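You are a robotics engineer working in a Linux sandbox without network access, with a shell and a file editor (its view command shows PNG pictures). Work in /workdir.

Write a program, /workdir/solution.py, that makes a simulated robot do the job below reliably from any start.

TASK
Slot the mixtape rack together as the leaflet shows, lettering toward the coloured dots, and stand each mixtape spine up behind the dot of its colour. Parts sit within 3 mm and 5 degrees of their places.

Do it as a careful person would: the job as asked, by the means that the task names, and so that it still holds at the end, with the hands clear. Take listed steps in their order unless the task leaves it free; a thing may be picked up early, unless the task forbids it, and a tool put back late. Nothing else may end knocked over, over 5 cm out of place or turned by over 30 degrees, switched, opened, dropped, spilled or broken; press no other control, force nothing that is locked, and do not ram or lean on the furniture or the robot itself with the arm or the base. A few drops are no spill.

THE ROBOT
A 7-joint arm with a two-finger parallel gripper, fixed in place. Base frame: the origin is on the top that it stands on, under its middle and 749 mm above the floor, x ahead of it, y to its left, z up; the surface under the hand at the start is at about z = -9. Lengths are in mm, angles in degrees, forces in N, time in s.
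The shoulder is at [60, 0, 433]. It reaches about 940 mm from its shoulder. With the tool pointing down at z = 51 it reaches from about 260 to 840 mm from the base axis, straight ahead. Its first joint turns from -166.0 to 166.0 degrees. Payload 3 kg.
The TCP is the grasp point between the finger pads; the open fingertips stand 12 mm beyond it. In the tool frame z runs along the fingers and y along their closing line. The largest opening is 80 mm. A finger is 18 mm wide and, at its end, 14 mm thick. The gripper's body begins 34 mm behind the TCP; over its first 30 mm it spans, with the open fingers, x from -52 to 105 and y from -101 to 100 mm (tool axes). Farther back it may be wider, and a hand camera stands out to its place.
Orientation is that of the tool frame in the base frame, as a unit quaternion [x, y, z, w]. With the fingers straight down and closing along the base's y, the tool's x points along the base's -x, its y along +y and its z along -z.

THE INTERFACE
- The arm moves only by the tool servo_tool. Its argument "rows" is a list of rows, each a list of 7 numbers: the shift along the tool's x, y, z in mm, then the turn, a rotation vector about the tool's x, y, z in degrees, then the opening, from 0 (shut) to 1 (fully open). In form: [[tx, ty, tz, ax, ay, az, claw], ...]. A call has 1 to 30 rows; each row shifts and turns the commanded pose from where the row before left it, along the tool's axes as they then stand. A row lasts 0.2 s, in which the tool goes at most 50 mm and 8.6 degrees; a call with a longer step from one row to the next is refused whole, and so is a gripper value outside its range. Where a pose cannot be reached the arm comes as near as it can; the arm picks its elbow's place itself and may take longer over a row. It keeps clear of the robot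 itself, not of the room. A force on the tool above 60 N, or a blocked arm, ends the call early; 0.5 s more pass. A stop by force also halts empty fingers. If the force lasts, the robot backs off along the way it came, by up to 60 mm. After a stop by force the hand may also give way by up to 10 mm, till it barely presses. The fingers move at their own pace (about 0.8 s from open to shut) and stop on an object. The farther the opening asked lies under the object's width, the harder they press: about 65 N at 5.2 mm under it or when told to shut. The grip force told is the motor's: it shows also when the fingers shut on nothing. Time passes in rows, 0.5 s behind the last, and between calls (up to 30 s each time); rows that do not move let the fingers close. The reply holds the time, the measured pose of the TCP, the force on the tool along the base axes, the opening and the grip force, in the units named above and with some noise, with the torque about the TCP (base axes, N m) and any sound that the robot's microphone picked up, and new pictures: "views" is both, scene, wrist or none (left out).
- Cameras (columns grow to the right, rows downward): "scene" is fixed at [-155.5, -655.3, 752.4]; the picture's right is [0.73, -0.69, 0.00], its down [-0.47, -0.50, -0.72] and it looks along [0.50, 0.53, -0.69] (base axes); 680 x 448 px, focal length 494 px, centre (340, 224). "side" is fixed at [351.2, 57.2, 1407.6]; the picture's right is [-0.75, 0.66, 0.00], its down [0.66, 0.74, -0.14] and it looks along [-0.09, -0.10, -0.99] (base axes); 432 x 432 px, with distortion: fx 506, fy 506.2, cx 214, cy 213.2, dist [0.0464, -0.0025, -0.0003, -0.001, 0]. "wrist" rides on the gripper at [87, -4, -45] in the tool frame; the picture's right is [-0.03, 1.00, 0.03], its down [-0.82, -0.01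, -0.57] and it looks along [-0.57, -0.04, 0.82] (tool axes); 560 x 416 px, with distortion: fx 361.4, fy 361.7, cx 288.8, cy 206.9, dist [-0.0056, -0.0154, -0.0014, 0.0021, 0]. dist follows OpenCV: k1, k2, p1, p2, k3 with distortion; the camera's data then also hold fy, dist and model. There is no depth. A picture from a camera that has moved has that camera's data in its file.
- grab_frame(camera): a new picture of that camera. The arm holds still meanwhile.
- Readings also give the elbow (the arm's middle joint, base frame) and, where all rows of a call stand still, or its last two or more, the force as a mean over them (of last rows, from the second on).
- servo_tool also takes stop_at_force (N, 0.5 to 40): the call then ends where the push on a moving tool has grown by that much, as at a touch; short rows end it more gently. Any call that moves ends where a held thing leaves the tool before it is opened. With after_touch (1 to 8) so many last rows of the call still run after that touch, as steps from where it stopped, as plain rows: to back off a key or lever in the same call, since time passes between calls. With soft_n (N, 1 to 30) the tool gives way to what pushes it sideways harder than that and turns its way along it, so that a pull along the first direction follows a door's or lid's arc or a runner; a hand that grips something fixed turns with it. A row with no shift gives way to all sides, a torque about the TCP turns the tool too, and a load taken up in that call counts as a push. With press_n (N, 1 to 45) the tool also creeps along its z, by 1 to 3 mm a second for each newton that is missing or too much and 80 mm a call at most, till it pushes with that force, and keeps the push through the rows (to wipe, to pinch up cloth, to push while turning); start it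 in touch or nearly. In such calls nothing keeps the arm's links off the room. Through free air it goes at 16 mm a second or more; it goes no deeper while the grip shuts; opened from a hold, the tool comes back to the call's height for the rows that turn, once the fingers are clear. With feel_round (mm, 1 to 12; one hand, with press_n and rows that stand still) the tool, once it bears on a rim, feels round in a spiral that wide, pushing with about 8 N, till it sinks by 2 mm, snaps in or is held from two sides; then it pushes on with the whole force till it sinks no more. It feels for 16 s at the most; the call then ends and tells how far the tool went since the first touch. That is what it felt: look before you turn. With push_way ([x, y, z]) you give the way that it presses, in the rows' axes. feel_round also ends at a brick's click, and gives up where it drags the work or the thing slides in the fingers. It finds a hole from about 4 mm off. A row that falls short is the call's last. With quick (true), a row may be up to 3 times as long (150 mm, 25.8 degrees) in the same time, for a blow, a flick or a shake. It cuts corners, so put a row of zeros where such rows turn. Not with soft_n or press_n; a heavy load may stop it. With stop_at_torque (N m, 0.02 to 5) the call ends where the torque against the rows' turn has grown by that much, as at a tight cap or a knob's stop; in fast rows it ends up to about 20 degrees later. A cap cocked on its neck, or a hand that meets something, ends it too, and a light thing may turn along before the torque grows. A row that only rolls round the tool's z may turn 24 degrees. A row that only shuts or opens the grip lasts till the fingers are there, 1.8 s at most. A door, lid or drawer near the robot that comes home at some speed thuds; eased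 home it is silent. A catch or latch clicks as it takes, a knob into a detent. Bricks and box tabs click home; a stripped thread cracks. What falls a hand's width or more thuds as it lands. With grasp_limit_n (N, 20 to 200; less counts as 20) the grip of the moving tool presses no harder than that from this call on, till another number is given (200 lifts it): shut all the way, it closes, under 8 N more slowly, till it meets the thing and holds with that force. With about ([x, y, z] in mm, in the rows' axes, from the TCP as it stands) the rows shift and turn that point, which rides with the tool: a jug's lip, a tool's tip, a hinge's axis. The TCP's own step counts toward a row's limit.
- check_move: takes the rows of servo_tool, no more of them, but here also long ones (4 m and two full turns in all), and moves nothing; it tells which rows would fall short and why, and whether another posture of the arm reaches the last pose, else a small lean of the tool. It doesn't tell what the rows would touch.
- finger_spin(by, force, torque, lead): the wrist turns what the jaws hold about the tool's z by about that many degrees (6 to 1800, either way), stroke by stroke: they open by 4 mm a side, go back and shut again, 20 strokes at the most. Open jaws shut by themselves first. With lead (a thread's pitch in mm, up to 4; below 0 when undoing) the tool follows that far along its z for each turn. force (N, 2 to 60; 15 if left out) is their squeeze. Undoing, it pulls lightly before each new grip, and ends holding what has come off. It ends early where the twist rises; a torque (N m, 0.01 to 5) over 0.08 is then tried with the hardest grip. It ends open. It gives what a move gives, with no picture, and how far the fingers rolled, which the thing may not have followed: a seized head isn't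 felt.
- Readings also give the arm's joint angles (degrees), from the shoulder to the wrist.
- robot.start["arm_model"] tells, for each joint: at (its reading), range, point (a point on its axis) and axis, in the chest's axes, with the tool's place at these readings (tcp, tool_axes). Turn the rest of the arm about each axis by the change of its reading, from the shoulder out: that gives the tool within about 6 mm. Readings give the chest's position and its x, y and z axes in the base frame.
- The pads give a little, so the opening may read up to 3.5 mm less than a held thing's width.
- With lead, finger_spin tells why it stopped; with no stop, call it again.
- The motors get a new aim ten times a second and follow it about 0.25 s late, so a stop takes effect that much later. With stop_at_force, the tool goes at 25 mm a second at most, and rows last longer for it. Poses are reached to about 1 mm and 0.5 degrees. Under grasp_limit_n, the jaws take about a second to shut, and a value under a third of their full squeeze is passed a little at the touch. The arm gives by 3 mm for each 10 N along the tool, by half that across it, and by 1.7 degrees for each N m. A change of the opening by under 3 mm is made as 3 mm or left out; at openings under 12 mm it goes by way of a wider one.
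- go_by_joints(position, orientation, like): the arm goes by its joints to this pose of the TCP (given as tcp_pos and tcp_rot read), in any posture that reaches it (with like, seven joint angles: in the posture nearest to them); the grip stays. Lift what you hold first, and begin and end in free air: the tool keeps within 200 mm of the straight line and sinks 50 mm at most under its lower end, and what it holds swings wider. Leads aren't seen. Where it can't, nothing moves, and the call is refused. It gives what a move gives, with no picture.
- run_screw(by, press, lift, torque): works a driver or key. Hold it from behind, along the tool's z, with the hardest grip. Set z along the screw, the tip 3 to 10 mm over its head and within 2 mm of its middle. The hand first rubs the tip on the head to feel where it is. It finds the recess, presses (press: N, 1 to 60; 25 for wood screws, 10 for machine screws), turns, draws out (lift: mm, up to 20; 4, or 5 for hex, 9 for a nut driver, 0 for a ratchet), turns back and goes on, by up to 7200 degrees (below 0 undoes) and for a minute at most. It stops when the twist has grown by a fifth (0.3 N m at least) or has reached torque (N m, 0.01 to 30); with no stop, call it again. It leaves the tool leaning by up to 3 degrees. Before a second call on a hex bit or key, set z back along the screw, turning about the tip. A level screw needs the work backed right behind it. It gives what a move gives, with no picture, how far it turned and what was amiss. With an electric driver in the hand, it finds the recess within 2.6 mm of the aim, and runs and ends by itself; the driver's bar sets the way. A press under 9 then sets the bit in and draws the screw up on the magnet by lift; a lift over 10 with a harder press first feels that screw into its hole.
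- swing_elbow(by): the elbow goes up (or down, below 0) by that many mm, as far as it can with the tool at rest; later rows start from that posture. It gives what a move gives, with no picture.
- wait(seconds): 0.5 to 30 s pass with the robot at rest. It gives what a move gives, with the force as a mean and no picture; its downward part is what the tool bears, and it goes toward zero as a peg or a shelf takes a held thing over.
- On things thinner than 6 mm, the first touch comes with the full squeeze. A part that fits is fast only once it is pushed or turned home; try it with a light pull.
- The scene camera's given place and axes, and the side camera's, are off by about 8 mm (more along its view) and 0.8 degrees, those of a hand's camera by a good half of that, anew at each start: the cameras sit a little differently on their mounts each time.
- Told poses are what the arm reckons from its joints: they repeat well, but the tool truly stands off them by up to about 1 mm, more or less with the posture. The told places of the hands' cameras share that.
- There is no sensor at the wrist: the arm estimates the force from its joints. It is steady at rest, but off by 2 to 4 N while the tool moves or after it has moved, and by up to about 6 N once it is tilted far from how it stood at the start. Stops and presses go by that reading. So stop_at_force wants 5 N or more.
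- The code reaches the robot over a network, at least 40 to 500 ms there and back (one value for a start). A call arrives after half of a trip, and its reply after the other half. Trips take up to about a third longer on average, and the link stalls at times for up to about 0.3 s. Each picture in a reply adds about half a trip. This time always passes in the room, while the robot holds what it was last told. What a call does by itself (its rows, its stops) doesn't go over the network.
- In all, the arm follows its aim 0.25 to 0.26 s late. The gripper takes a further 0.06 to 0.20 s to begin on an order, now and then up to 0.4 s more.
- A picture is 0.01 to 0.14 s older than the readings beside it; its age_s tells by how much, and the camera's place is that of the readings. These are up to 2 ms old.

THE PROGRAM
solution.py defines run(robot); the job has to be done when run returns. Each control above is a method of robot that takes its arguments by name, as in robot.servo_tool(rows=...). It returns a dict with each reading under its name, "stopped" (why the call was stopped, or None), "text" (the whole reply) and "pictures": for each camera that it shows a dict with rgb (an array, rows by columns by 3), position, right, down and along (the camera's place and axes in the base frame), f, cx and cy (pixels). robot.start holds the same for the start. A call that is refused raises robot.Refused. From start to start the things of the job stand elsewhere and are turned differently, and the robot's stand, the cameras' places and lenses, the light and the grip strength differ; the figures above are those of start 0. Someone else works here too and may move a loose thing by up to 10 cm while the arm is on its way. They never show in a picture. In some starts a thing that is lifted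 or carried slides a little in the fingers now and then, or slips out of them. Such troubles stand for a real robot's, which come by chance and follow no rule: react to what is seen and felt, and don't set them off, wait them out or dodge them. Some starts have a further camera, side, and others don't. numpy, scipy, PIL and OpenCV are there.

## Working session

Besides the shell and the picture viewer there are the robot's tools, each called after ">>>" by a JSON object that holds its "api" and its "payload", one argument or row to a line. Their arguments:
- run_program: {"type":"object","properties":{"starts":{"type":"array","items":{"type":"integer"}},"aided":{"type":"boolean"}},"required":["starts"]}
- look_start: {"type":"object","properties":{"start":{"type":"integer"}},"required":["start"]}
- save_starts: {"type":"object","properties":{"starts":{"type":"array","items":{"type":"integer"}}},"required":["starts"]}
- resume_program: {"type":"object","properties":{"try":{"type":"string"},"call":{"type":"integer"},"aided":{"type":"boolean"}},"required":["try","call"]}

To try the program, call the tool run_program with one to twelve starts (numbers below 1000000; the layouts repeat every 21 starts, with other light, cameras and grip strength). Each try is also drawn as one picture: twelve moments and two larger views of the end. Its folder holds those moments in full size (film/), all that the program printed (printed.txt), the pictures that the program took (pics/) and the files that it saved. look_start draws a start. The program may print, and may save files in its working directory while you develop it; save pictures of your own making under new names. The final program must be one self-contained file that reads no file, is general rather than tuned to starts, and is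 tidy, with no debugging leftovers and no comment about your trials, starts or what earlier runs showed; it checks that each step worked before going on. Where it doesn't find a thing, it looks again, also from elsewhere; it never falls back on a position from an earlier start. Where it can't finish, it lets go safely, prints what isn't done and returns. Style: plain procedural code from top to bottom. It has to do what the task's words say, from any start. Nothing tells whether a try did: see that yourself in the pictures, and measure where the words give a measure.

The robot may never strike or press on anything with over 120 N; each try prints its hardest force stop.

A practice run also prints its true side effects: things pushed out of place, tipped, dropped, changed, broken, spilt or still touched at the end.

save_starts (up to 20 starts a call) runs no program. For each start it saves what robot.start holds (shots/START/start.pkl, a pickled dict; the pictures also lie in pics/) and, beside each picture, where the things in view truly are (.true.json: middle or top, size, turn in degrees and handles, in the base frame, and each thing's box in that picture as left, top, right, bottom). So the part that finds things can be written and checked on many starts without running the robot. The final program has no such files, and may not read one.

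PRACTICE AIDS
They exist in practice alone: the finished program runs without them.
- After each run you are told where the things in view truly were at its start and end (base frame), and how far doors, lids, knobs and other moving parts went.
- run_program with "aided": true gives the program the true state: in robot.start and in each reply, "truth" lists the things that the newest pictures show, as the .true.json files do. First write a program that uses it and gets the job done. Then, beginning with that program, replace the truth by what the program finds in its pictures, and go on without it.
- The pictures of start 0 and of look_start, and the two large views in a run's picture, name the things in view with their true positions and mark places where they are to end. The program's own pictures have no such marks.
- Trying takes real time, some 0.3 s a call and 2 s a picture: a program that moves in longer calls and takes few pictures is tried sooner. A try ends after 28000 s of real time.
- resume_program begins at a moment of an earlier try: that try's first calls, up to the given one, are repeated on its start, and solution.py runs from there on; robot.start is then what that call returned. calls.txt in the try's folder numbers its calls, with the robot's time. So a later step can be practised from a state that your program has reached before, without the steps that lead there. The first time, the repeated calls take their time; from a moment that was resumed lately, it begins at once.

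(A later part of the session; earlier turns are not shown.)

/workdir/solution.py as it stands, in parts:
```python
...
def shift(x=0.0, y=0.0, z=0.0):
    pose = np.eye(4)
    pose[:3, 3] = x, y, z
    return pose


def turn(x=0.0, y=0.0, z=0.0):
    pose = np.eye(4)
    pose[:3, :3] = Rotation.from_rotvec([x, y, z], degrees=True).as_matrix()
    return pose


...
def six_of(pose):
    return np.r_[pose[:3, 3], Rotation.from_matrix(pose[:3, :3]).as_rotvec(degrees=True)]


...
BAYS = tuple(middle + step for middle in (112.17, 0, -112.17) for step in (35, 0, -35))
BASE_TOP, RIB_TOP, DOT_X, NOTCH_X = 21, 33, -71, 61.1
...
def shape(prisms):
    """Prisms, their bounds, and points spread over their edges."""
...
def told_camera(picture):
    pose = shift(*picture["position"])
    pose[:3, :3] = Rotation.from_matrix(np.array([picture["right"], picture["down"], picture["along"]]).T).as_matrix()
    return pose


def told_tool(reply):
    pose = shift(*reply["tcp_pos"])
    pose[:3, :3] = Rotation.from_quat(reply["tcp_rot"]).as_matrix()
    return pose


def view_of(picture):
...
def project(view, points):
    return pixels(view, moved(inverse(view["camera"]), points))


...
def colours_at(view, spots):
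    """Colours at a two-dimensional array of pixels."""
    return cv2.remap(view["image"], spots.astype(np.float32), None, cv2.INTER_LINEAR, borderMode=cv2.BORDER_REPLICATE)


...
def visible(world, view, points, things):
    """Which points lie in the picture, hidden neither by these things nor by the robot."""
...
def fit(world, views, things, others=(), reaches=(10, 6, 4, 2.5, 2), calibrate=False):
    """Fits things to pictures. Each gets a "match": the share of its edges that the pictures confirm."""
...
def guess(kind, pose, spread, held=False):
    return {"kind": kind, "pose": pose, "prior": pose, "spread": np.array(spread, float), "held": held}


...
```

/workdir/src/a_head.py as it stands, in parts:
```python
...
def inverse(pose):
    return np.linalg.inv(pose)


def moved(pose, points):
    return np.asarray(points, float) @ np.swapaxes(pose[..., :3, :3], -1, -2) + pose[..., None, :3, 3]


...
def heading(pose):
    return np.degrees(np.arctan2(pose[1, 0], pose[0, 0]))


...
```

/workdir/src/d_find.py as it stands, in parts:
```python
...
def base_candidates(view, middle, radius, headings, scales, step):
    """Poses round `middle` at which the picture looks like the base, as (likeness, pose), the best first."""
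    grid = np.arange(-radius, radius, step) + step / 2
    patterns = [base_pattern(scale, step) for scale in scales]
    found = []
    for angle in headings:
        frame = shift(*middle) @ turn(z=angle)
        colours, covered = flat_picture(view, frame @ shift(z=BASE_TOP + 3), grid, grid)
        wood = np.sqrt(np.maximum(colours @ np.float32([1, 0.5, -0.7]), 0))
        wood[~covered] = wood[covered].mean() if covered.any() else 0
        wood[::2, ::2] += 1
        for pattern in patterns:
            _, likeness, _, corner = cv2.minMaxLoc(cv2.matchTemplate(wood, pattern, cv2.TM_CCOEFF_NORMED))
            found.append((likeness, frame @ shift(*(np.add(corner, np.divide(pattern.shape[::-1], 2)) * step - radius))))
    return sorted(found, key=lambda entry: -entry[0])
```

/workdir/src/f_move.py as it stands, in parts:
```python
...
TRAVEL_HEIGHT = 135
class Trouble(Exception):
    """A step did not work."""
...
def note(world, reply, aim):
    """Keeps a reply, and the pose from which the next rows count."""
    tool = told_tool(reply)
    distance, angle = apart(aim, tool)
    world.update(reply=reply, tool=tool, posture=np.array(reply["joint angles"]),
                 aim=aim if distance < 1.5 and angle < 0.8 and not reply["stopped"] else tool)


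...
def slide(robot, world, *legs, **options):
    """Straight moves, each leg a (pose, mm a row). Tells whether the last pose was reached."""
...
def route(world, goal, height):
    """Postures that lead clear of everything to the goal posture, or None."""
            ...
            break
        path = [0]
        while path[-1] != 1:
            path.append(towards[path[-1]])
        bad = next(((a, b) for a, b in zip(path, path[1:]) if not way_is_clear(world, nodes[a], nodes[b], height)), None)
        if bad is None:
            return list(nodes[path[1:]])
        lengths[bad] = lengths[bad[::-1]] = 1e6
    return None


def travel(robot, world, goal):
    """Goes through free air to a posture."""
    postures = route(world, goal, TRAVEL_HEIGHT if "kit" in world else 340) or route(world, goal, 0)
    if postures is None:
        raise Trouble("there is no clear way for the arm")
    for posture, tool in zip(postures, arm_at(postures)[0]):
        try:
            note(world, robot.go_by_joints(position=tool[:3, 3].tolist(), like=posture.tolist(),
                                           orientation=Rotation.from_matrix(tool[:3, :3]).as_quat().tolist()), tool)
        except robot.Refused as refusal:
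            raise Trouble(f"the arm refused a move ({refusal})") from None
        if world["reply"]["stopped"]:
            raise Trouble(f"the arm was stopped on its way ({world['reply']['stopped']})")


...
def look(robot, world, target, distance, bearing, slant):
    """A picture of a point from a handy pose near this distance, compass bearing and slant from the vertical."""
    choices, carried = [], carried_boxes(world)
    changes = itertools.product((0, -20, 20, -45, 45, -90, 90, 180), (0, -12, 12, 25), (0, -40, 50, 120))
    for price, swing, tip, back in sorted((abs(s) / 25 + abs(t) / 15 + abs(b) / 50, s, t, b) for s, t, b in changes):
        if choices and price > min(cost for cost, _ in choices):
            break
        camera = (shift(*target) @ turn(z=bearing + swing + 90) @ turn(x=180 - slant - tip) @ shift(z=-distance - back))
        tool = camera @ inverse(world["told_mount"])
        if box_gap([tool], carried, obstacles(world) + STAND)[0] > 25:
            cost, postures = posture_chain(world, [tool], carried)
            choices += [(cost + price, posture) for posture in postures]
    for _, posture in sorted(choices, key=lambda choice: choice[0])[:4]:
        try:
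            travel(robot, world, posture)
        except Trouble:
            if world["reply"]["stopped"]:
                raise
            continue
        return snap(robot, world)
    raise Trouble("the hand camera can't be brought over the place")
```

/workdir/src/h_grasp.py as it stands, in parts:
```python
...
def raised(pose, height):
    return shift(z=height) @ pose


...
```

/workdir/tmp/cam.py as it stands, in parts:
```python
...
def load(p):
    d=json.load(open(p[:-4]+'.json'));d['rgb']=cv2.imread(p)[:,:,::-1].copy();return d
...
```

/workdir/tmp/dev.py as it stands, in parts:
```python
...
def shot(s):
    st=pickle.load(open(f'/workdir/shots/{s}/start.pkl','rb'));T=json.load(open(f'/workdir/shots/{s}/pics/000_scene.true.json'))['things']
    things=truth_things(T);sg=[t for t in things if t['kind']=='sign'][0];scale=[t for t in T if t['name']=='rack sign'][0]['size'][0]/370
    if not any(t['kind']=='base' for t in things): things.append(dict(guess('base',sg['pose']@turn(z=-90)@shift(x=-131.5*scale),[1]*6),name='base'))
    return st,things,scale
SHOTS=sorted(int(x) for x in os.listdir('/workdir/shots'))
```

View /workdir/start0/pics/000_scene.png

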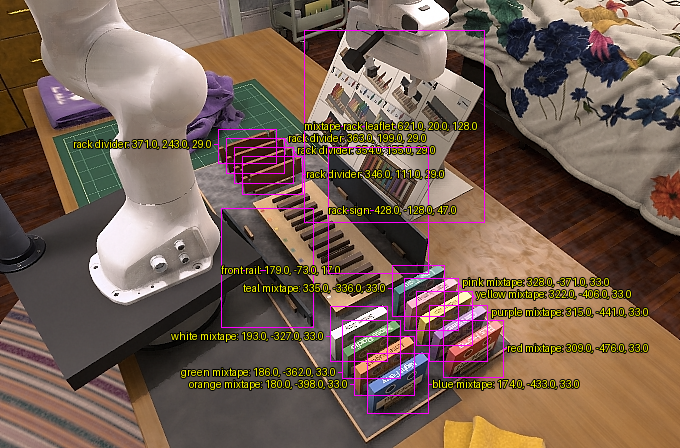

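```bash
cd /workdir; ls runs/* | head -80; cat tmp/cam.py tmp/mont.py; cat solution.py | tail -60
```

```text
runs/003_start4:
pics

runs/004_start1:
calls.txt
film
film.png
he.npy
pics
printed.txt
solution.py

runs/005_start10:
calls.txt
film
film.png
pics
printed.txt
solution.py

runs/005_start11:
calls.txt
film
film.png
pics
printed.txt
solution.py

runs/006_start21:
calls.txt
film
film.png
pics
printed.txt
solution.py

runs/007_start0:
calls.txt
film
film.png
log.pkl
pics
printed.txt
solution.py

runs/008_start13:
calls.txt
film
film.png
pics
printed.txt
solution.py
import numpy as np,cv2,json
def load(p):
    d=json.load(open(p[:-4]+'.json'));d['rgb']=cv2.imread(p)[:,:,::-1].copy();return d
def proj(c,P):
    R=np.array([c['right'],c['down'],c['along']]);q=(np.asarray(P,float)-c['position'])@R.T
    x=q[...,0]/q[...,2];y=q[...,1]/q[...,2]
    k1,k2,p1,p2,k3=c.get('dist',[0]*5);r=np.minimum(x*x+y*y,1.5);d=1+k1*r+k2*r*r
    return np.stack([c['cx']+c['f']*(x*d+2*p1*x*y+p2*(r+2*x*x)),c['cy']+c.get('fy',c['f'])*(y*d+p1*(r+2*y*y)+2*p2*x*y)],-1)
def rect(c,o,ex,ey,nx,ny):
    j,i=np.mgrid[0:ny,0:nx];P=np.array(o)+i[...,None]*np.array(ex)+j[...,None]*np.array(ey)
    uv=proj(c,P).astype(np.float32)-0.5
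    return cv2.remap(c['rgb'],uv[...,0],uv[...,1],cv2.INTER_CUBIC)[:,:,::-1].copy()
import cv2,sys,numpy as np
def mont(files,out,cols=2,scale=1.0):
    ims=[cv2.imread(f) if isinstance(f,str) else f for f in files]
    ims=[cv2.resize(i,None,fx=scale,fy=scale,interpolation=cv2.INTER_CUBIC if scale>1 else cv2.INTER_AREA) for i in ims]
    h=max(i.shape[0] for i in ims);w=max(i.shape[1] for i in ims)
    rows=(len(ims)+cols-1)//cols
    M=np.zeros((rows*h,cols*w,3),np.uint8)
    for k,i in enumerate(ims):
        r,c=divmod(k,cols);M[r*h:r*h+i.shape[0],c*w:c*w+i.shape[1]]=i
    cv2.imwrite(out,M)
if __name__=='__main__':
    mont(sys.argv[4:],sys.argv[1],int(sys.argv[2]),float(sys.argv[3]))

def stacked(boxes):
    return np.array([pose for pose, _ in boxes]), np.array([half for _, half in boxes])


def box_gap(carriers, carried, boxes):
    """For each carrier pose, the least gap between the boxes that it carries and the fixed boxes."""
    (own, own_half), (fixed, fixed_half) = stacked(carried), stacked(boxes)
    relative = inverse(np.asarray(carriers)[:, None] @ own)[:, :, None] @ fixed
    other = np.swapaxes(relative[..., :3, :3], -1, -2)
    crossed = np.cross(np.eye(3)[:, None], other[..., None, :, :]).reshape(other.shape[:-2] + (9, 3))
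    axes = np.concatenate([np.broadcast_to(np.eye(3), other.shape), other, unit(crossed + 1e-6)], -2)
    gaps = (abs(axes @ relative[..., :3, 3:]) - abs(axes) @ own_half[:, None, :, None]
            - abs(axes @ relative[..., :3, :3]) @ fixed_half[:, :, None])
    return gaps.max((3, 4)).min((1, 2))


def ball_gap(middles, radii, boxes):
    poses, halves = stacked(boxes)
    beyond = abs(moved(inverse(poses), middles[:, None])) - halves[:, None]
    return (np.linalg.norm(np.maximum(beyond, 0), axis=-1) - radii).min((1, 2))


def arm_gap(postures, boxes, carried):
    """For each posture, the least gap of the links to the boxes, the stand, each other and what the tool carries."""
    tools, balls = arm_at(postures)
    radii = BALLS[:, 4]
    between = np.linalg.norm(balls[:, TRUNK, None] - balls[:, None, FAR_LINKS], axis=-1)
    return np.min([ball_gap(balls[:, ~TRUNK], radii[~TRUNK], boxes + STAND),
                   ball_gap(moved(inverse(tools), balls[:, TRUNK]), radii[TRUNK], carried),
                   (between - radii[TRUNK, None] - radii[FAR_LINKS]).min((1, 2))], 0)


def awkwardness(postures):
    """Least with the elbow up and all joints far from their ends."""
    room = np.minimum(postures - JOINT_RANGE[:, 0], JOINT_RANGE[:, 1] - postures)
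    q2, q3 = np.radians(postures[:, 1:3]).T
    return (3 * (np.maximum(1 - room / [25, 25, 25, 12, 25, 25, 25], 0) ** 2).sum(1) + 2 * (np.sin(q2) * np.sin(q3)) ** 2
            + (postures[:, 2] / 110) ** 2 + (postures[:, 4] / 110) ** 2)


def run(robot):
    np.set_printoptions(suppress=True,precision=1,linewidth=170)
    far=[box(2000,2001,0,1,0,1)]
    print(six_of(inverse(arm_at(robot.start['joint angles'])[0][0])@told_tool(robot.start)))
    def gj(T):
        Q=postures_for(T);g=arm_gap(Q,far,HAND);q=Q[np.argmin(awkwardness(Q)+np.maximum(30-g,0))]
        r=robot.go_by_joints(position=T[:3,3].tolist(),orientation=Rotation.from_matrix(T[:3,:3]).as_quat().tolist(),like=q.tolist())
        print('gj',np.abs(q-r['joint angles']).max().round(1),(six_of(inverse(T)@told_tool(r))*10).round(),end=' ')
        return r
    D=lambda x,y,z,a:shift(x,y,z)@turn(z=a)@turn(y=180)
    robot.servo_tool(rows=[[0,0,-30,0,0,0,.3]]*3)
    for T,d in ((D(80,-300,60,0),(0,1,0)),(D(80,-300,60,-90),(0,1,0)),(D(80,-300,60,90),(0,1,0)),(D(80,-300,120,0),(0,1,0)),(D(80,-320,200,0),(0,1,0)),(D(80,-320,130,90),(0,1,0))):
        T=np.diag([1,-1,1,1])@T@np.diag([1,-1,1,1]) if False else T
        r=gj(T);v=T[:3,:3].T@np.array(d)*6
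        r=robot.servo_tool(rows=[[*v.tolist(),0,0,0,.3]]*28)
        q=np.array([r['joint angles']]);tools,balls=arm_at(q);rad=BALLS[:,4]
        print(r['tcp_pos'],q,'hand-stand',box_gap(tools,HAND,STAND[:1]),box_gap(tools,HAND,STAND[1:]),'ball-stand',ball_gap(balls[:,~TRUNK],rad[~TRUNK],STAND),'hand-trunk',ball_gap(moved(inverse(tools),balls[:,TRUNK]),rad[TRUNK],HAND),'all',arm_gap(q,far,HAND),r['stopped'],[ (k,r[k]) for k in r if k not in robot.start and 'allow' not in k])
        r=robot.servo_tool(rows=[[*(-v*3).tolist(),0,0,0,.3]]*4)
    print(' '*3000)
```

```bash
cd /workdir; for r in runs/00[4-7]*; do echo $r $(ls $r/pics/*wrist.png | wc -l); done; python3 tmp/mont.py tmp/m.png 4 0.8 $(ls runs/005_start11/pics/*wrist.png | head -12); python3 -c "
import json
T=json.load(open('shots/0/pics/000_scene.true.json'))
print(T.keys())
for t in T['things']: print({k:v for k,v in t.items() if k!='box'})
" | cut -c1-250
```

```text
runs/004_start1 16
runs/005_start10 6
runs/005_start11 6
runs/006_start21 1
runs/007_start0 13
dict_keys(['time_s', 'things'])
{'name': 'rack divider', 'centre': [371.0, 243.0, 29.0], 'size': [146.0, 8.0, 57.0], 'yaw': 169.0, 'tilt': 0, 'foot_top_z': [0.0, 57.0]}
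{'name': 'rack divider', 'centre': [363.0, 199.0, 29.0], 'size': [146.0, 8.0, 57.0], 'yaw': 169.0, 'tilt': 0, 'foot_top_z': [0.0, 57.0]}
{'name': 'rack divider', 'centre': [354.0, 155.0, 29.0], 'size': [146.0, 8.0, 57.0], 'yaw': 169.0, 'tilt': 0, 'foot_top_z': [0.0, 57.0]}
{'name': 'rack divider', 'centre': [346.0, 111.0, 29.0], 'size': [146.0, 8.0, 57.0], 'yaw': 169.0, 'tilt': 0, 'foot_top_z': [0.0, 57.0]}
{'name': 'front rail', 'centre': [179.0, -73.0, 17.0], 'size': [347.0, 6.0, 34.0], 'yaw': 83.0, 'tilt': 0, 'foot_top_z': [0.0, 34.0]}
{'name': 'rack sign', 'centre': [428.0, -128.0, 47.0], 'size': [347.0, 6.0, 94.0], 'yaw': 79.0, 'tilt': 0, 'foot_top_z': [0.0, 94.0]}
{'name': 'red mixtape', 'centre': [309.0, -476.0, 33.0], 'size': [102.0, 16.0, 66.0], 'yaw': 169.0, 'tilt': 0, 'foot_top_z': [0.0, 66.0]}
{'name': 'orange mixtape', 'centre': [180.0, -398.0, 33.0], 'size': [102.0, 16.0, 66.0], 'yaw': 169.0, 'tilt': 0, 'foot_top_z': [0.0, 66.0]}
{'name': 'yellow mixtape', 'centre': [322.0, -406.0, 33.0], 'size': [102.0, 16.0, 66.0], 'yaw': 169.0, 'tilt': 0, 'foot_top_z': [0.0, 66.0]}
{'name': 'green mixtape', 'centre': [186.0, -362.0, 33.0], 'size': [102.0, 16.0, 66.0], 'yaw': 169.0, 'tilt': 0, 'foot_top_z': [0.0, 66.0]}
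{'name': 'teal mixtape', 'centre': [335.0, -336.0, 33.0], 'size': [102.0, 16.0, 66.0], 'yaw': 169.0, 'tilt': 0, 'foot_top_z': [0.0, 66.0]}
{'name': 'blue mixtape', 'centre': [174.0, -433.0, 33.0], 'size': [102.0, 16.0, 66.0], 'yaw': 169.0, 'tilt': 0, 'foot_top_z': [0.0, 66.0]}
{'name': 'purple mixtape', 'centre': [315.0, -441.0, 33.0], 'size': [102.0, 16.0, 66.0], 'yaw': 169.0, 'tilt': 0, 'foot_top_z': [0.0, 66.0]}
{'name': 'pink mixtape', 'centre': [328.0, -371.0, 33.0], 'size': [102.0, 16.0, 66.0], 'yaw': 169.0, 'tilt': 0, 'foot_top_z': [0.0, 66.0]}
{'name': 'white mixtape', 'centre': [193.0, -327.0, 33.0], 'size': [102.0, 16.0, 66.0], 'yaw': 168.0, 'tilt': 0, 'foot_top_z': [0.0, 66.0]}
{'name': 'mixtape rack leaflet', 'centre': [621.0, 20.0, 128.0], 'size': [434.0, 199.0, 274.0], 'yaw': -98.0, 'tilt': 0, 'foot_top_z': [-9.0, 265.0]}
```

View /workdir/tmp/m.png

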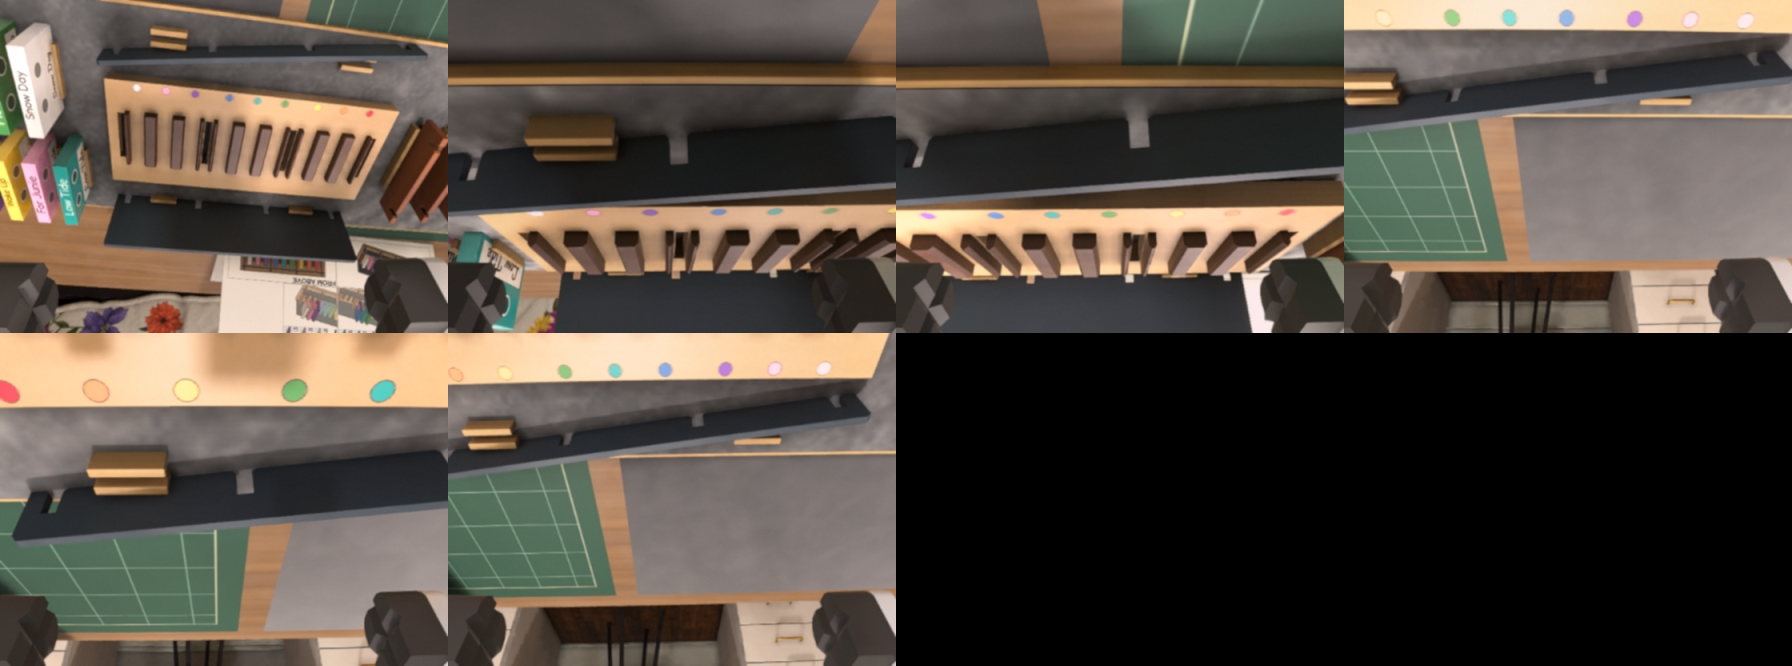

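```bash
cd /workdir; cat > tmp/lf.py <<'E'
exec(open('tmp/dev.py').read())
for s in SHOTS:
    st,things,scale=shot(s);b=[t for t in things if t['kind']=='base'][0]
    T=json.load(open(f'/workdir/shots/{s}/pics/000_scene.true.json'))['things']
    L=[t for t in T if 'leaflet' in t['name']]
    B=inverse(b['pose'])
    print(s,'robot',moved(B,[[0,0,0]])[0].round(),'tcp',moved(B,[st['tcp_pos']])[0].round(),'yaw',round(heading(b['pose'])),[(moved(B,[l['centre']])[0].round(),round(l['yaw']-heading(b['pose']))%360) for l in L],list(st['pictures']),round(st['pictures']['wrist']['f']))
E
python3 tmp/lf.py
```

```text
0 robot [-321.   44.    0.] tcp [163.  20. 316.] yaw -11 [(array([285., 182., 128.]), 273)] ['scene', 'wrist', 'side'] 361
1 robot [-310.  280.    0.] tcp [168. 196. 312.] yaw -6 [(array([271., 178., 117.]), 272)] ['scene', 'wrist', 'side'] 361
2 robot [-307.   87.   -3.] tcp [  28. -332.  292.] yaw -32 [] ['scene', 'wrist', 'side'] 448
3 robot [-294.  187.   -9.] tcp [109. -13. 288.] yaw 5 [] ['scene', 'wrist', 'side'] 381
4 robot [ 307. -168.   -1.] tcp [-44. 167. 267.] yaw 173 [] ['scene', 'wrist', 'side'] 432
6 robot [-297.  164.   -9.] tcp [154. 126. 344.] yaw 10 [(array([281., 200., 131.]), 270)] ['scene', 'wrist', 'side'] 363
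7 robot [-321.  175.   -7.] tcp [ 95. -77. 326.] yaw -9 [] ['scene', 'wrist', 'side'] 369
8 robot [-301.  190.   -6.] tcp [   3. -262.  320.] yaw -13 [] ['scene', 'wrist', 'side'] 393
9 robot [-307.  252.   -5.] tcp [ -79. -124.  321.] yaw 12 [] ['scene', 'wrist', 'side'] 381
10 robot [ 310. -232.   -6.] tcp [-227. -297.  267.] yaw 177 [] ['scene', 'wrist', 'side'] 391
11 robot [-321.  383.   -9.] tcp [-192.  -65.  353.] yaw -7 [] ['scene', 'wrist', 'side'] 436
12 robot [-297.  191.   -3.] tcp [ 74. -49. 291.] yaw 5 [] ['scene', 'wrist', 'side'] 399
13 robot [309. 457.  -7.] tcp [414. -60. 285.] yaw 129 [(array([282.,  78., 129.]), 272)] ['scene', 'wrist', 'side'] 352
14 robot [-337.   37.   -4.] tcp [148.  43. 253.] yaw 3 [(array([294., 127., 127.]), 270)] ['scene', 'wrist', 'side'] 350
15 robot [-298.   75.   -1.] tcp [166. -66. 347.] yaw -14 [] ['scene', 'wrist', 'side'] 366
17 robot [-313.   83.   -4.] tcp [  -4. -241.  308.] yaw -6 [] ['scene', 'wrist', 'side'] 403
18 robot [-303.  171.   -1.] tcp [141. 105. 257.] yaw -1 [(array([281., 117., 124.]), 273)] ['scene', 'wrist', 'side'] 411
19 robot [-302.  186.    0.] tcp [ 86. -46. 259.] yaw 15 [] ['scene', 'wrist', 'side'] 395
20 robot [ 305. -251.   -5.] tcp [-186.  -70.  256.] yaw 180 [] ['scene', 'wrist', 'side'] 388
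21 robot [-321.   44.    0.] tcp [214. 192. 266.] yaw -11 [(array([285., 182., 128.]), 273)] ['scene', 'wrist', 'side'] 355
26 robot [-312.   76.   -5.] tcp [ -51. -262.  291.] yaw -31 [] ['scene', 'wrist', 'side'] 378
```

```bash
cd /workdir; python3 tmp/mont.py tmp/m.png 3 0.9 shots/{4,10,20,2,11,13}/pics/000_scene.png
```

```text
(no output)
```

View /workdir/tmp/m.png

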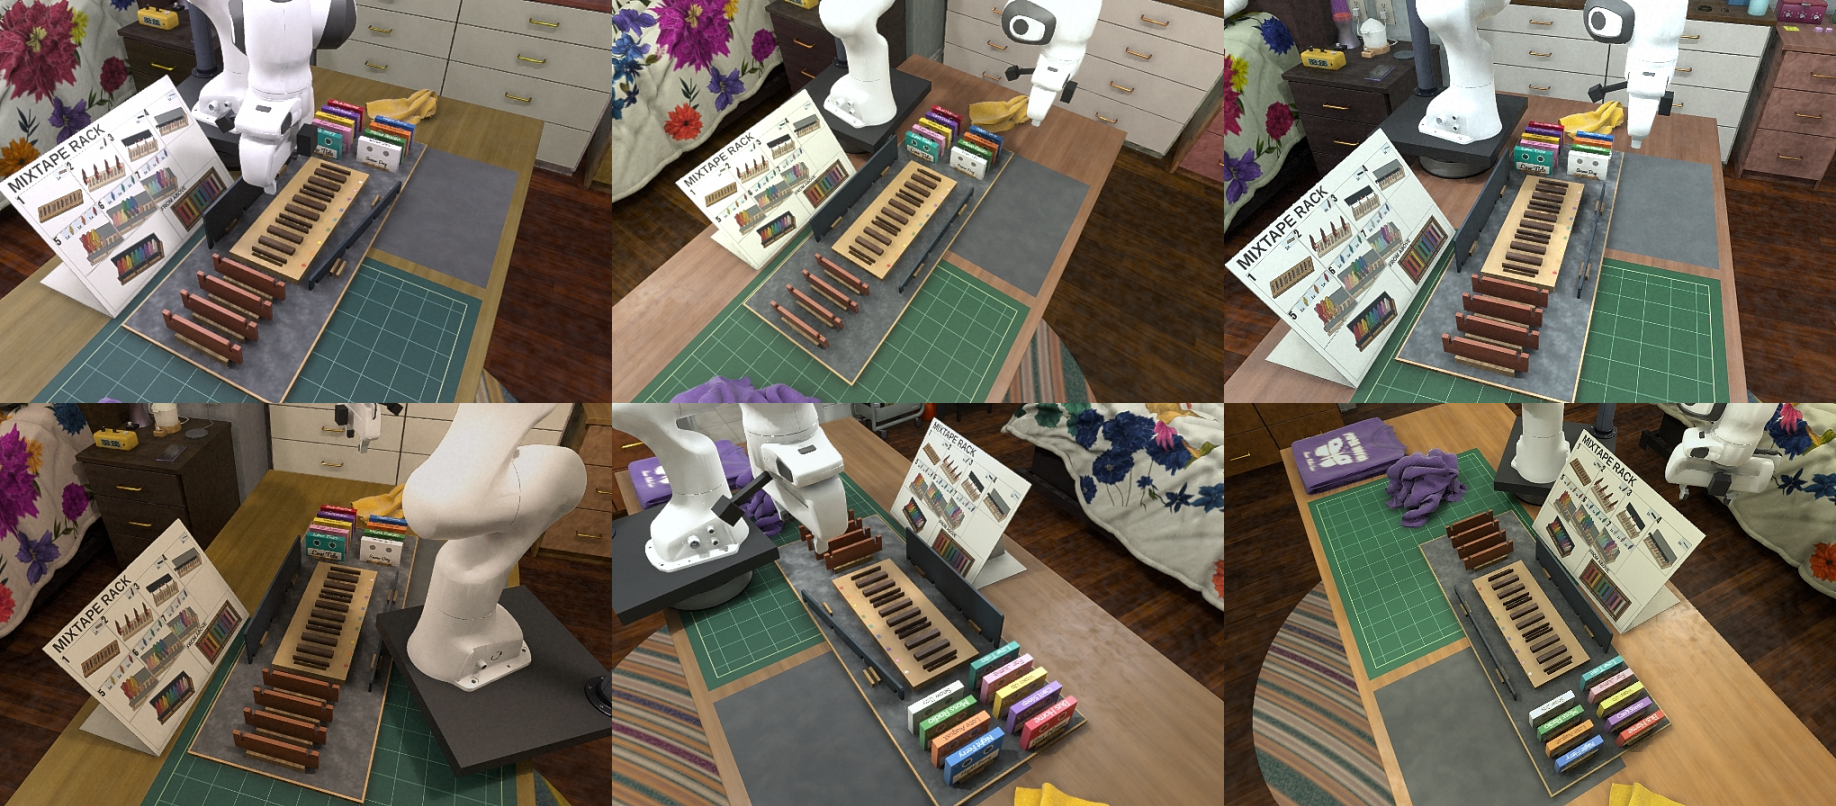

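```bash
cd /workdir; cat > src/g_survey.py <<'E'
# ---------------------------------------------------------------- the first look round

BASE_SPREAD = (8, 8, 12, 0.15, 0.15, 3)


def base_in(world, view, near):
    """The base as one picture of the hand camera shows it near a point, or None."""
    scales = world["scale"] * np.array([0.94, 0.98, 1.02, 1.06])
    for likeness, pose, scale in base_candidates(view, near, 400, range(0, 180, 3), scales, 3)[:4]:
        eye = view["camera"][:3, 3]
        base = guess("base", shift(*(pose[:3, 3] - eye) * (world["scale"] / scale - 1)) @ pose, (6, 6, 15, 0.7, 0.7, 2))
        base["hits"] = fit(world, [view], [base], reaches=(5, 5, 3, 3, 2, 2))
        if likeness > 0.35 and base["match"] > 0.65 and base["shown"] > 100:
            return base
    return None


def find_base(robot, world):
    """Looks where the fixed cameras suggest the base, and then all round."""
    hints = [base_candidates(view_of(robot.grab_frame(camera=name)["pictures"][name]), (300, 0, 0), 720,
                             range(0, 180, 4), [world["scale"]], 4)[0]
             for name in robot.start["pictures"] if name != "wrist"]
    places = [pose for _, pose, _ in sorted(hints, key=lambda hint: -hint[0])]
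    for place in places + [turn(z=angle) @ shift(x=430) for angle in (0, -40, 40, -80, 80)]:
        outward = np.degrees(np.arctan2(place[1, 3], place[0, 3]))
        bearing = heading(place) + 180 * (np.cos(np.radians(heading(place) - outward)) < 0)
        view = look(robot, world, place[:3, 3], 430, bearing, 15)
        base = view and base_in(world, view, place[:3, 3])
        if base:
            return base, view
    raise Trouble("the rack's base is nowhere to be seen")


def dot_colours(world, views, pose):
    """The colours at the dots' places on a base at this pose, as shares of the colour of the wood round them."""
    ring = np.c_[np.cos(np.arange(8) * np.pi / 4), np.sin(np.arange(8) * np.pi / 4), np.zeros(8)]
    own = np.array([(DOT_X, y, BASE_TOP) for y in BAYS])[:, None] + np.r_[2 * ring, 7.5 * ring]
    points, shares = moved(pose, own * world["scale"]), [[] for _ in BAYS]
    for view in views:
        seen = visible(world, view, points.reshape(-1, 3), world["things"]).reshape(len(BAYS), -1).all(1)
        colours = colours_at(view, project(view, points)) + 1
        for bay in np.flatnonzero(seen):
            shares[bay].append(np.median(colours[bay, :8], 0) / np.median(colours[bay, 8:], 0))
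    return np.array([np.median(share, 0) if share else np.ones(3) for share in shares])


def survey(robot, world):
    """Finds the base and its front, measures the hand camera's mount and the kit's scale, and returns the pictures."""
    sighting, view = find_base(robot, world)
    views, sightings = [view], [sighting]
    kit = max((sighting["pose"] @ turn(z=angle) for angle in (0, 180)),
              key=lambda pose: np.median(np.ptp(np.log(dot_colours(world, views, pose)), axis=1)))
    kit = shift(*kit[:3, 3]) @ turn(z=heading(kit))
    base = guess("base", kit, BASE_SPREAD)
    world.update(kit=kit, base=base, things=[base], level=kit[2, 3] + 125)
    for x, y, distance, bearing, slant in SURVEY:
        view = look(robot, world, moved(kit, [(x, y, 30)])[0], distance, heading(kit) + bearing, slant)
        if view:
            views.append(view)
    return views


SURVEY = [(0, 270, 340, 0, 12), (0, 190, 330, 90, 25), (0, -210, 330, 90, 25), (0, -300, 340, 0, 12), (0, -190, 340, -90, 25), (0, 170, 340, -90, 25),
          (20, 0, 390, 180, 22), (-10, 0, 330, 0, 22)]
E
python3 - <<'E'
import re
p='/workdir/src/d_find.py';s=open(p).read()
s=s.replace('as (likeness, pose), the','as (likeness, pose, scale), the').replace("for pattern in patterns:","for scale, pattern in zip(scales, patterns):").replace("""            found.append((likeness, frame @ shift(*(np.add(corner, np.divide(pattern.shape[::-1], 2)) * step - radius))))""","""            place = np.add(corner, np.divide(pattern.shape[::-1], 2)) * step - radius
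            found.append((likeness, frame @ shift(*place), scale))""")
open(p,'w').write(s)
p='/workdir/src/f_move.py';s=open(p).read()
s=s.replace('''    raise Trouble("the hand camera can't be brought over the place")''','    return None').replace('''slant from the vertical."""''','''slant, or None."""''')
s=s.replace('route(world, goal, TRAVEL_HEIGHT if "kit" in world else 340) or route(world, goal, 0)','route(world, goal, world["headroom"]) or route(world, goal, 0)')
open(p,'w').write(s)
E
cat > tmp/z_collect.py <<'E'
import time,pickle
def run(robot):
    np.set_printoptions(suppress=True,precision=1,linewidth=170)
    mount = inverse(told_tool(robot.start)) @ told_camera(robot.start["pictures"]["wrist"])
    world = {"told_mount": mount, "mount": mount, "scale": 0.97, "things": [], "level": 300, "headroom": 0, "opening": 80}
    note(world, robot.start, told_tool(robot.start))
    slide(robot, world, (raised(world["aim"], max(380 - world["aim"][2, 3], 0)), 30))
    t0=time.process_time()
    views=survey(robot, world)
    for v in views: v['image']=v['image'].astype(np.float16)
    pickle.dump(dict(views=views,told_mount=mount,kit=world['kit'],truth=robot.start.get('truth')),open('survey.pkl','wb'))
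    print(len(views),six_of(world['kit']),time.process_time()-t0,world['reply']['time_s'])
E
cat src/[a-y]_*.py tmp/z_collect.py > solution.py
```

```text
(no output)
```

>>> {"api": "run_program", "payload": {
  "starts": [2,13,37],
  "aided": true
}}

```text
start 2: the program ran to its end; ended at 41 s after 22 calls; force stops 0; side effects: none; picture: runs/009_start2/film.png
truly, at the start (base frame, mm): rack divider middle [406.0, 78.0, 33.0], turned 148.0 degrees; rack divider middle [382.0, 38.0, 33.0], turned 148.0 degrees; rack divider middle [357.0, -2.0, 33.0], turned 148.0 degrees; rack divider middle [332.0, -42.0, 33.0], turned 148.0 degrees; front rail middle [103.0, -170.0, 21.0], turned 58.0 degrees; rack sign middle [323.0, -305.0, 52.0], turned 58.0 degrees; red mixtape middle [77.0, -599.0, 37.0], turned 148.0 degrees; orange mixtape middle [-19.0, -475.0, 37.0], turned 149.0 degrees; yellow mixtape middle [116.0, -536.0, 37.0], turned 148.0 degrees; green mixtape middle [0.0, -443.0, 37.0], turned 148.0 degrees; teal mixtape middle [155.0, -473.0, 37.0], turned 148.0 degrees; blue mixtape middle [-39.0, -507.0, 37.0], turned 148.0 degrees; purple mixtape middle [96.0, -568.0, 37.0], turned 148.0 degrees; pink mixtape middle [135.0, -504.0, 37.0], turned 148.0 degrees; white mixtape middle [20.0, -412.0, 37.0], turned 148.0 degrees; duster middle [-132.0, -682.0, 8.0], its own corners [[-170.0, -635.0, 5.0], [-208.0, -707.0, -6.0], [-28.0, -669.0, -6.0], [-36.0, -580.0, -4.0]], 32% lying open
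truly, at the end (base frame, mm): rack divider middle [406.0, 78.0, 33.0], turned 148.0 degrees; rack divider middle [382.0, 38.0, 33.0], turned 148.0 degrees; rack divider middle [357.0, -2.0, 33.0], turned 148.0 degrees; rack divider middle [332.0, -42.0, 33.0], turned 148.0 degrees; front rail middle [103.0, -170.0, 21.0], turned 58.0 degrees; rack sign middle [323.0, -305.0, 52.0], turned 58.0 degrees; red mixtape middle [77.0, -599.0, 37.0], turned 148.0 degrees; orange mixtape middle [-19.0, -475.0, 37.0], turned 149.0 degrees; yellow mixtape middle [116.0, -536.0, 37.0], turned 148.0 degrees; green mixtape middle [0.0, -443.0, 37.0], turned 148.0 degrees; teal mixtape middle [155.0, -473.0, 37.0], turned 148.0 degrees; blue mixtape middle [-39.0, -507.0, 37.0], turned 148.0 degrees; purple mixtape middle [96.0, -568.0, 37.0], turned 148.0 degrees; pink mixtape middle [135.0, -504.0, 37.0], turned 148.0 degrees; white mixtape middle [20.0, -412.0, 37.0], turned 148.0 degrees; tape rack base middle [213.0, -237.0, 19.0], turned -122.0 degrees
9 [ 206.7 -238.4    3.7    0.     0.   -31.5] 2.432534543 40.5

start 13: the program ran to its end; ended at 53 s after 21 calls; force stops 0; side effects: none; picture: runs/009_start13/film.png
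truly, at the start (base frame, mm): rack divider middle [273.0, -175.0, 35.0], turned -51.0 degrees; rack divider middle [309.0, -149.0, 35.0], turned -51.0 degrees; rack divider middle [345.0, -120.0, 35.0], turned -51.0 degrees; rack divider middle [380.0, -91.0, 35.0], turned -51.0 degrees; front rail middle [629.0, -49.0, 23.0], turned -141.0 degrees; rack sign middle [472.0, 144.0, 54.0], turned -141.0 degrees; red mixtape middle [789.0, 333.0, 39.0], turned -51.0 degrees; orange mixtape middle [837.0, 190.0, 39.0], turned -51.0 degrees; yellow mixtape middle [734.0, 288.0, 39.0], turned -51.0 degrees; green mixtape middle [809.0, 167.0, 39.0], turned -51.0 degrees; teal mixtape middle [678.0, 243.0, 39.0], turned -51.0 degrees; blue mixtape middle [864.0, 212.0, 39.0], turned -51.0 degrees; purple mixtape middle [765.0, 306.0, 39.0], turned 128.0 degrees; pink mixtape middle [706.0, 265.0, 39.0], turned -51.0 degrees; white mixtape middle [781.0, 144.0, 39.0], turned -51.0 degrees; mixtape rack leaflet middle [312.0, 218.0, 136.0], turned 41.0 degrees
truly, at the end (base frame, mm): rack divider middle [273.0, -175.0, 35.0], turned -51.0 degrees; rack divider middle [309.0, -149.0, 35.0], turned -51.0 degrees; rack divider middle [345.0, -120.0, 35.0], turned -51.0 degrees; rack divider middle [380.0, -91.0, 35.0], turned -51.0 degrees; front rail middle [629.0, -49.0, 23.0], turned -141.0 degrees; rack sign middle [472.0, 144.0, 54.0], turned -141.0 degrees; red mixtape middle [789.0, 333.0, 39.0], turned -51.0 degrees; orange mixtape middle [837.0, 190.0, 39.0], turned -51.0 degrees; yellow mixtape middle [734.0, 288.0, 39.0], turned -51.0 degrees; green mixtape middle [809.0, 167.0, 39.0], turned -51.0 degrees; teal mixtape middle [678.0, 243.0, 39.0], turned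 -51.0 degrees; blue mixtape middle [864.0, 212.0, 39.0], turned -51.0 degrees; purple mixtape middle [765.0, 306.0, 39.0], turned 128.0 degrees; pink mixtape middle [706.0, 265.0, 39.0], turned -51.0 degrees; white mixtape middle [781.0, 144.0, 39.0], turned -51.0 degrees; tape rack base middle [550.0, 48.0, 22.0], turned 39.0 degrees
9 [553.5  43.2  -5.6   0.    0.  129.3] 2.3640807730000004 51.7

start 37: the program ran to its end; ended at 32 s after 21 calls; force stops 0; side effects: wj swift foot tipped; wj swift collar tipped; picture: runs/009_start37/film.png
truly, at the start (base frame, mm): rack divider middle [431.0, 699.0, 37.0], turned 172.0 degrees; rack divider middle [425.0, 655.0, 37.0], turned 172.0 degrees; rack divider middle [419.0, 611.0, 37.0], turned 172.0 degrees; rack divider middle [413.0, 567.0, 37.0], turned 171.0 degrees; front rail middle [261.0, 368.0, 26.0], turned 82.0 degrees; rack sign middle [504.0, 334.0, 55.0], turned 82.0 degrees; red mixtape middle [402.0, -16.0, 41.0], turned 172.0 degrees; orange mixtape middle [271.0, 55.0, 41.0], turned 172.0 degrees; yellow mixtape middle [412.0, 54.0, 41.0], turned 172.0 degrees; green mixtape middle [276.0, 90.0, 41.0], turned 172.0 degrees; teal mixtape middle [422.0, 124.0, 41.0], turned 172.0 degrees; blue mixtape middle [266.0, 20.0, 41.0], turned 172.0 degrees; purple mixtape middle [407.0, 19.0, 41.0], turned 172.0 degrees; pink mixtape middle [417.0, 89.0, 41.0], turned 172.0 degrees; white mixtape middle [281.0, 126.0, 41.0], turned 172.0 degrees; tape rack base middle [383.0, 351.0, 24.0], turned -98.0 degrees
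truly, at the end (base frame, mm): rack divider middle [431.0, 699.0, 37.0], turned 172.0 degrees; rack divider middle [425.0, 655.0, 37.0], turned 172.0 degrees; rack divider middle [419.0, 611.0, 37.0], turned 172.0 degrees; rack divider middle [413.0, 567.0, 37.0], turned 171.0 degrees; front rail middle [261.0, 368.0, 26.0], turned 82.0 degrees; rack sign middle [504.0, 334.0, 55.0], turned 82.0 degrees; red mixtape middle [402.0, -16.0, 41.0], turned 172.0 degrees; orange mixtape middle [271.0, 55.0, 41.0], turned 172.0 degrees; yellow mixtape middle [412.0, 54.0, 41.0], turned 172.0 degrees; green mixtape middle [276.0, 90.0, 41.0], turned 172.0 degrees; teal mixtape middle [422.0, 124.0, 41.0], turned 172.0 degrees; blue mixtape middle [266.0, 20.0, 41.0], turned 172.0 degrees; purple mixtape middle [407.0, 19.0, 41.0], turned 172.0 degrees; pink mixtape middle [417.0, 89.0, 41.0], turned 172.0 degrees; white mixtape middle [281.0, 126.0, 41.0], turned 172.0 degrees; tape rack base middle [383.0, 351.0, 24.0], turned -98.0 degrees
9 [383.4 355.4  -8.7   0.    0.   -8.3] 2.3136488649999998 31.9
```

View /workdir/runs/009_start37/film.png

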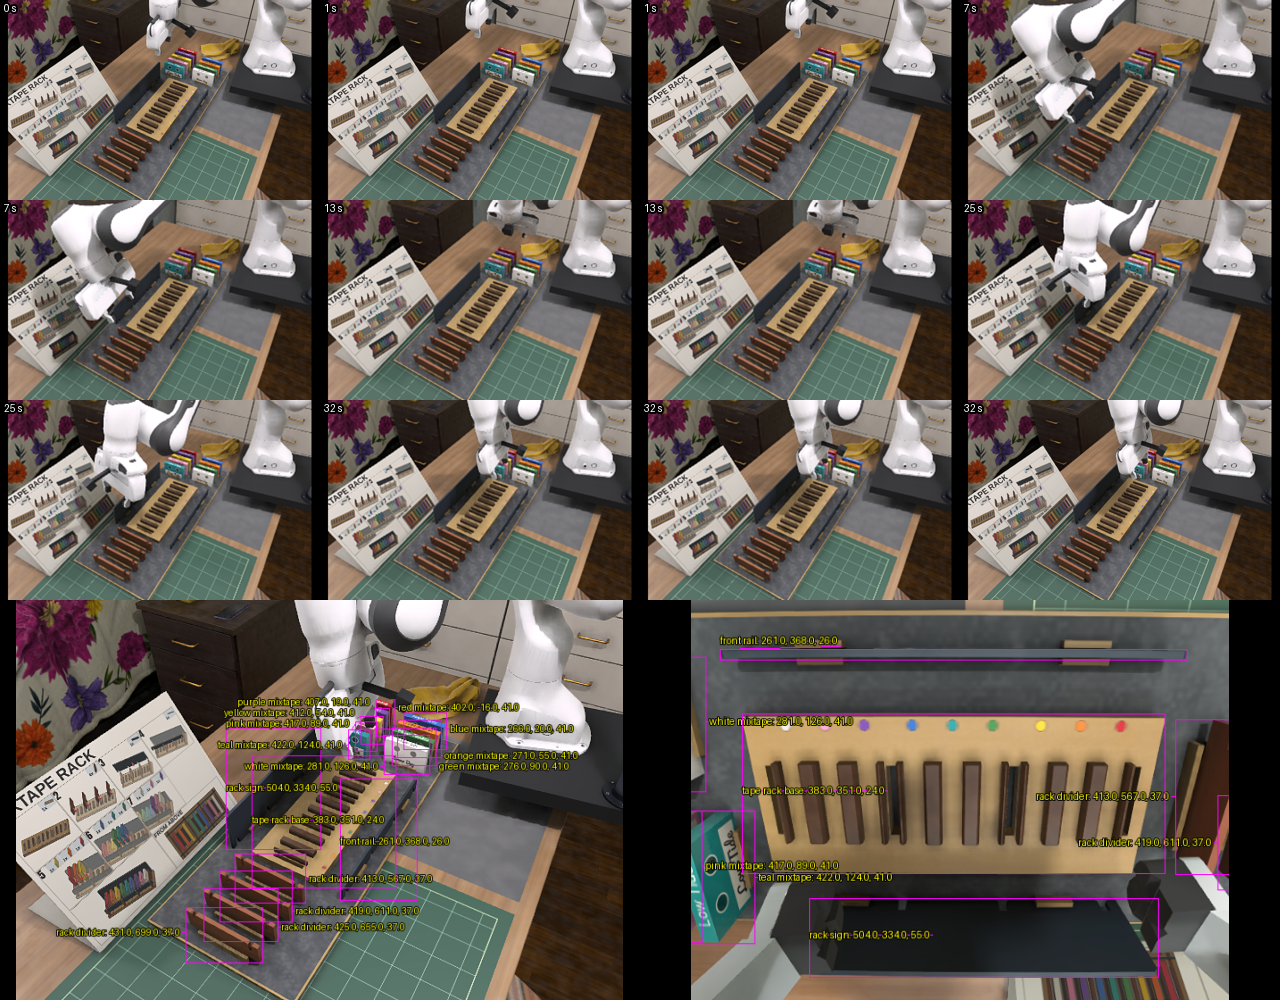

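```bash
cd /workdir; python3 tmp/mont.py tmp/m.png 5 0.68 runs/009_start{2,13}/pics/*wrist.png; ls runs/009_start37/*
```

```text
runs/009_start37/calls.txt
runs/009_start37/film.png
runs/009_start37/printed.txt
runs/009_start37/solution.py
runs/009_start37/survey.pkl

runs/009_start37/film:
00_0s.png
01_1s.png
02_1s.png
03_7s.png
04_7s.png
05_13s.png
06_13s.png
07_25s.png
08_25s.png
09_32s.png
10_32s.png
11_32s.png

runs/009_start37/pics:
000_scene.json
000_scene.png
000_side.json
000_side.png
000_wrist.json
000_wrist.png
002_scene.json
002_scene.png
003_side.json
003_side.png
005_wrist.json
005_wrist.png
008_wrist.json
008_wrist.png
010_wrist.json
010_wrist.png
013_wrist.json
013_wrist.png
015_wrist.json
015_wrist.png
017_wrist.json
017_wrist.png
020_wrist.json
020_wrist.png
022_wrist.json
022_wrist.png
025_wrist.json
025_wrist.png
```

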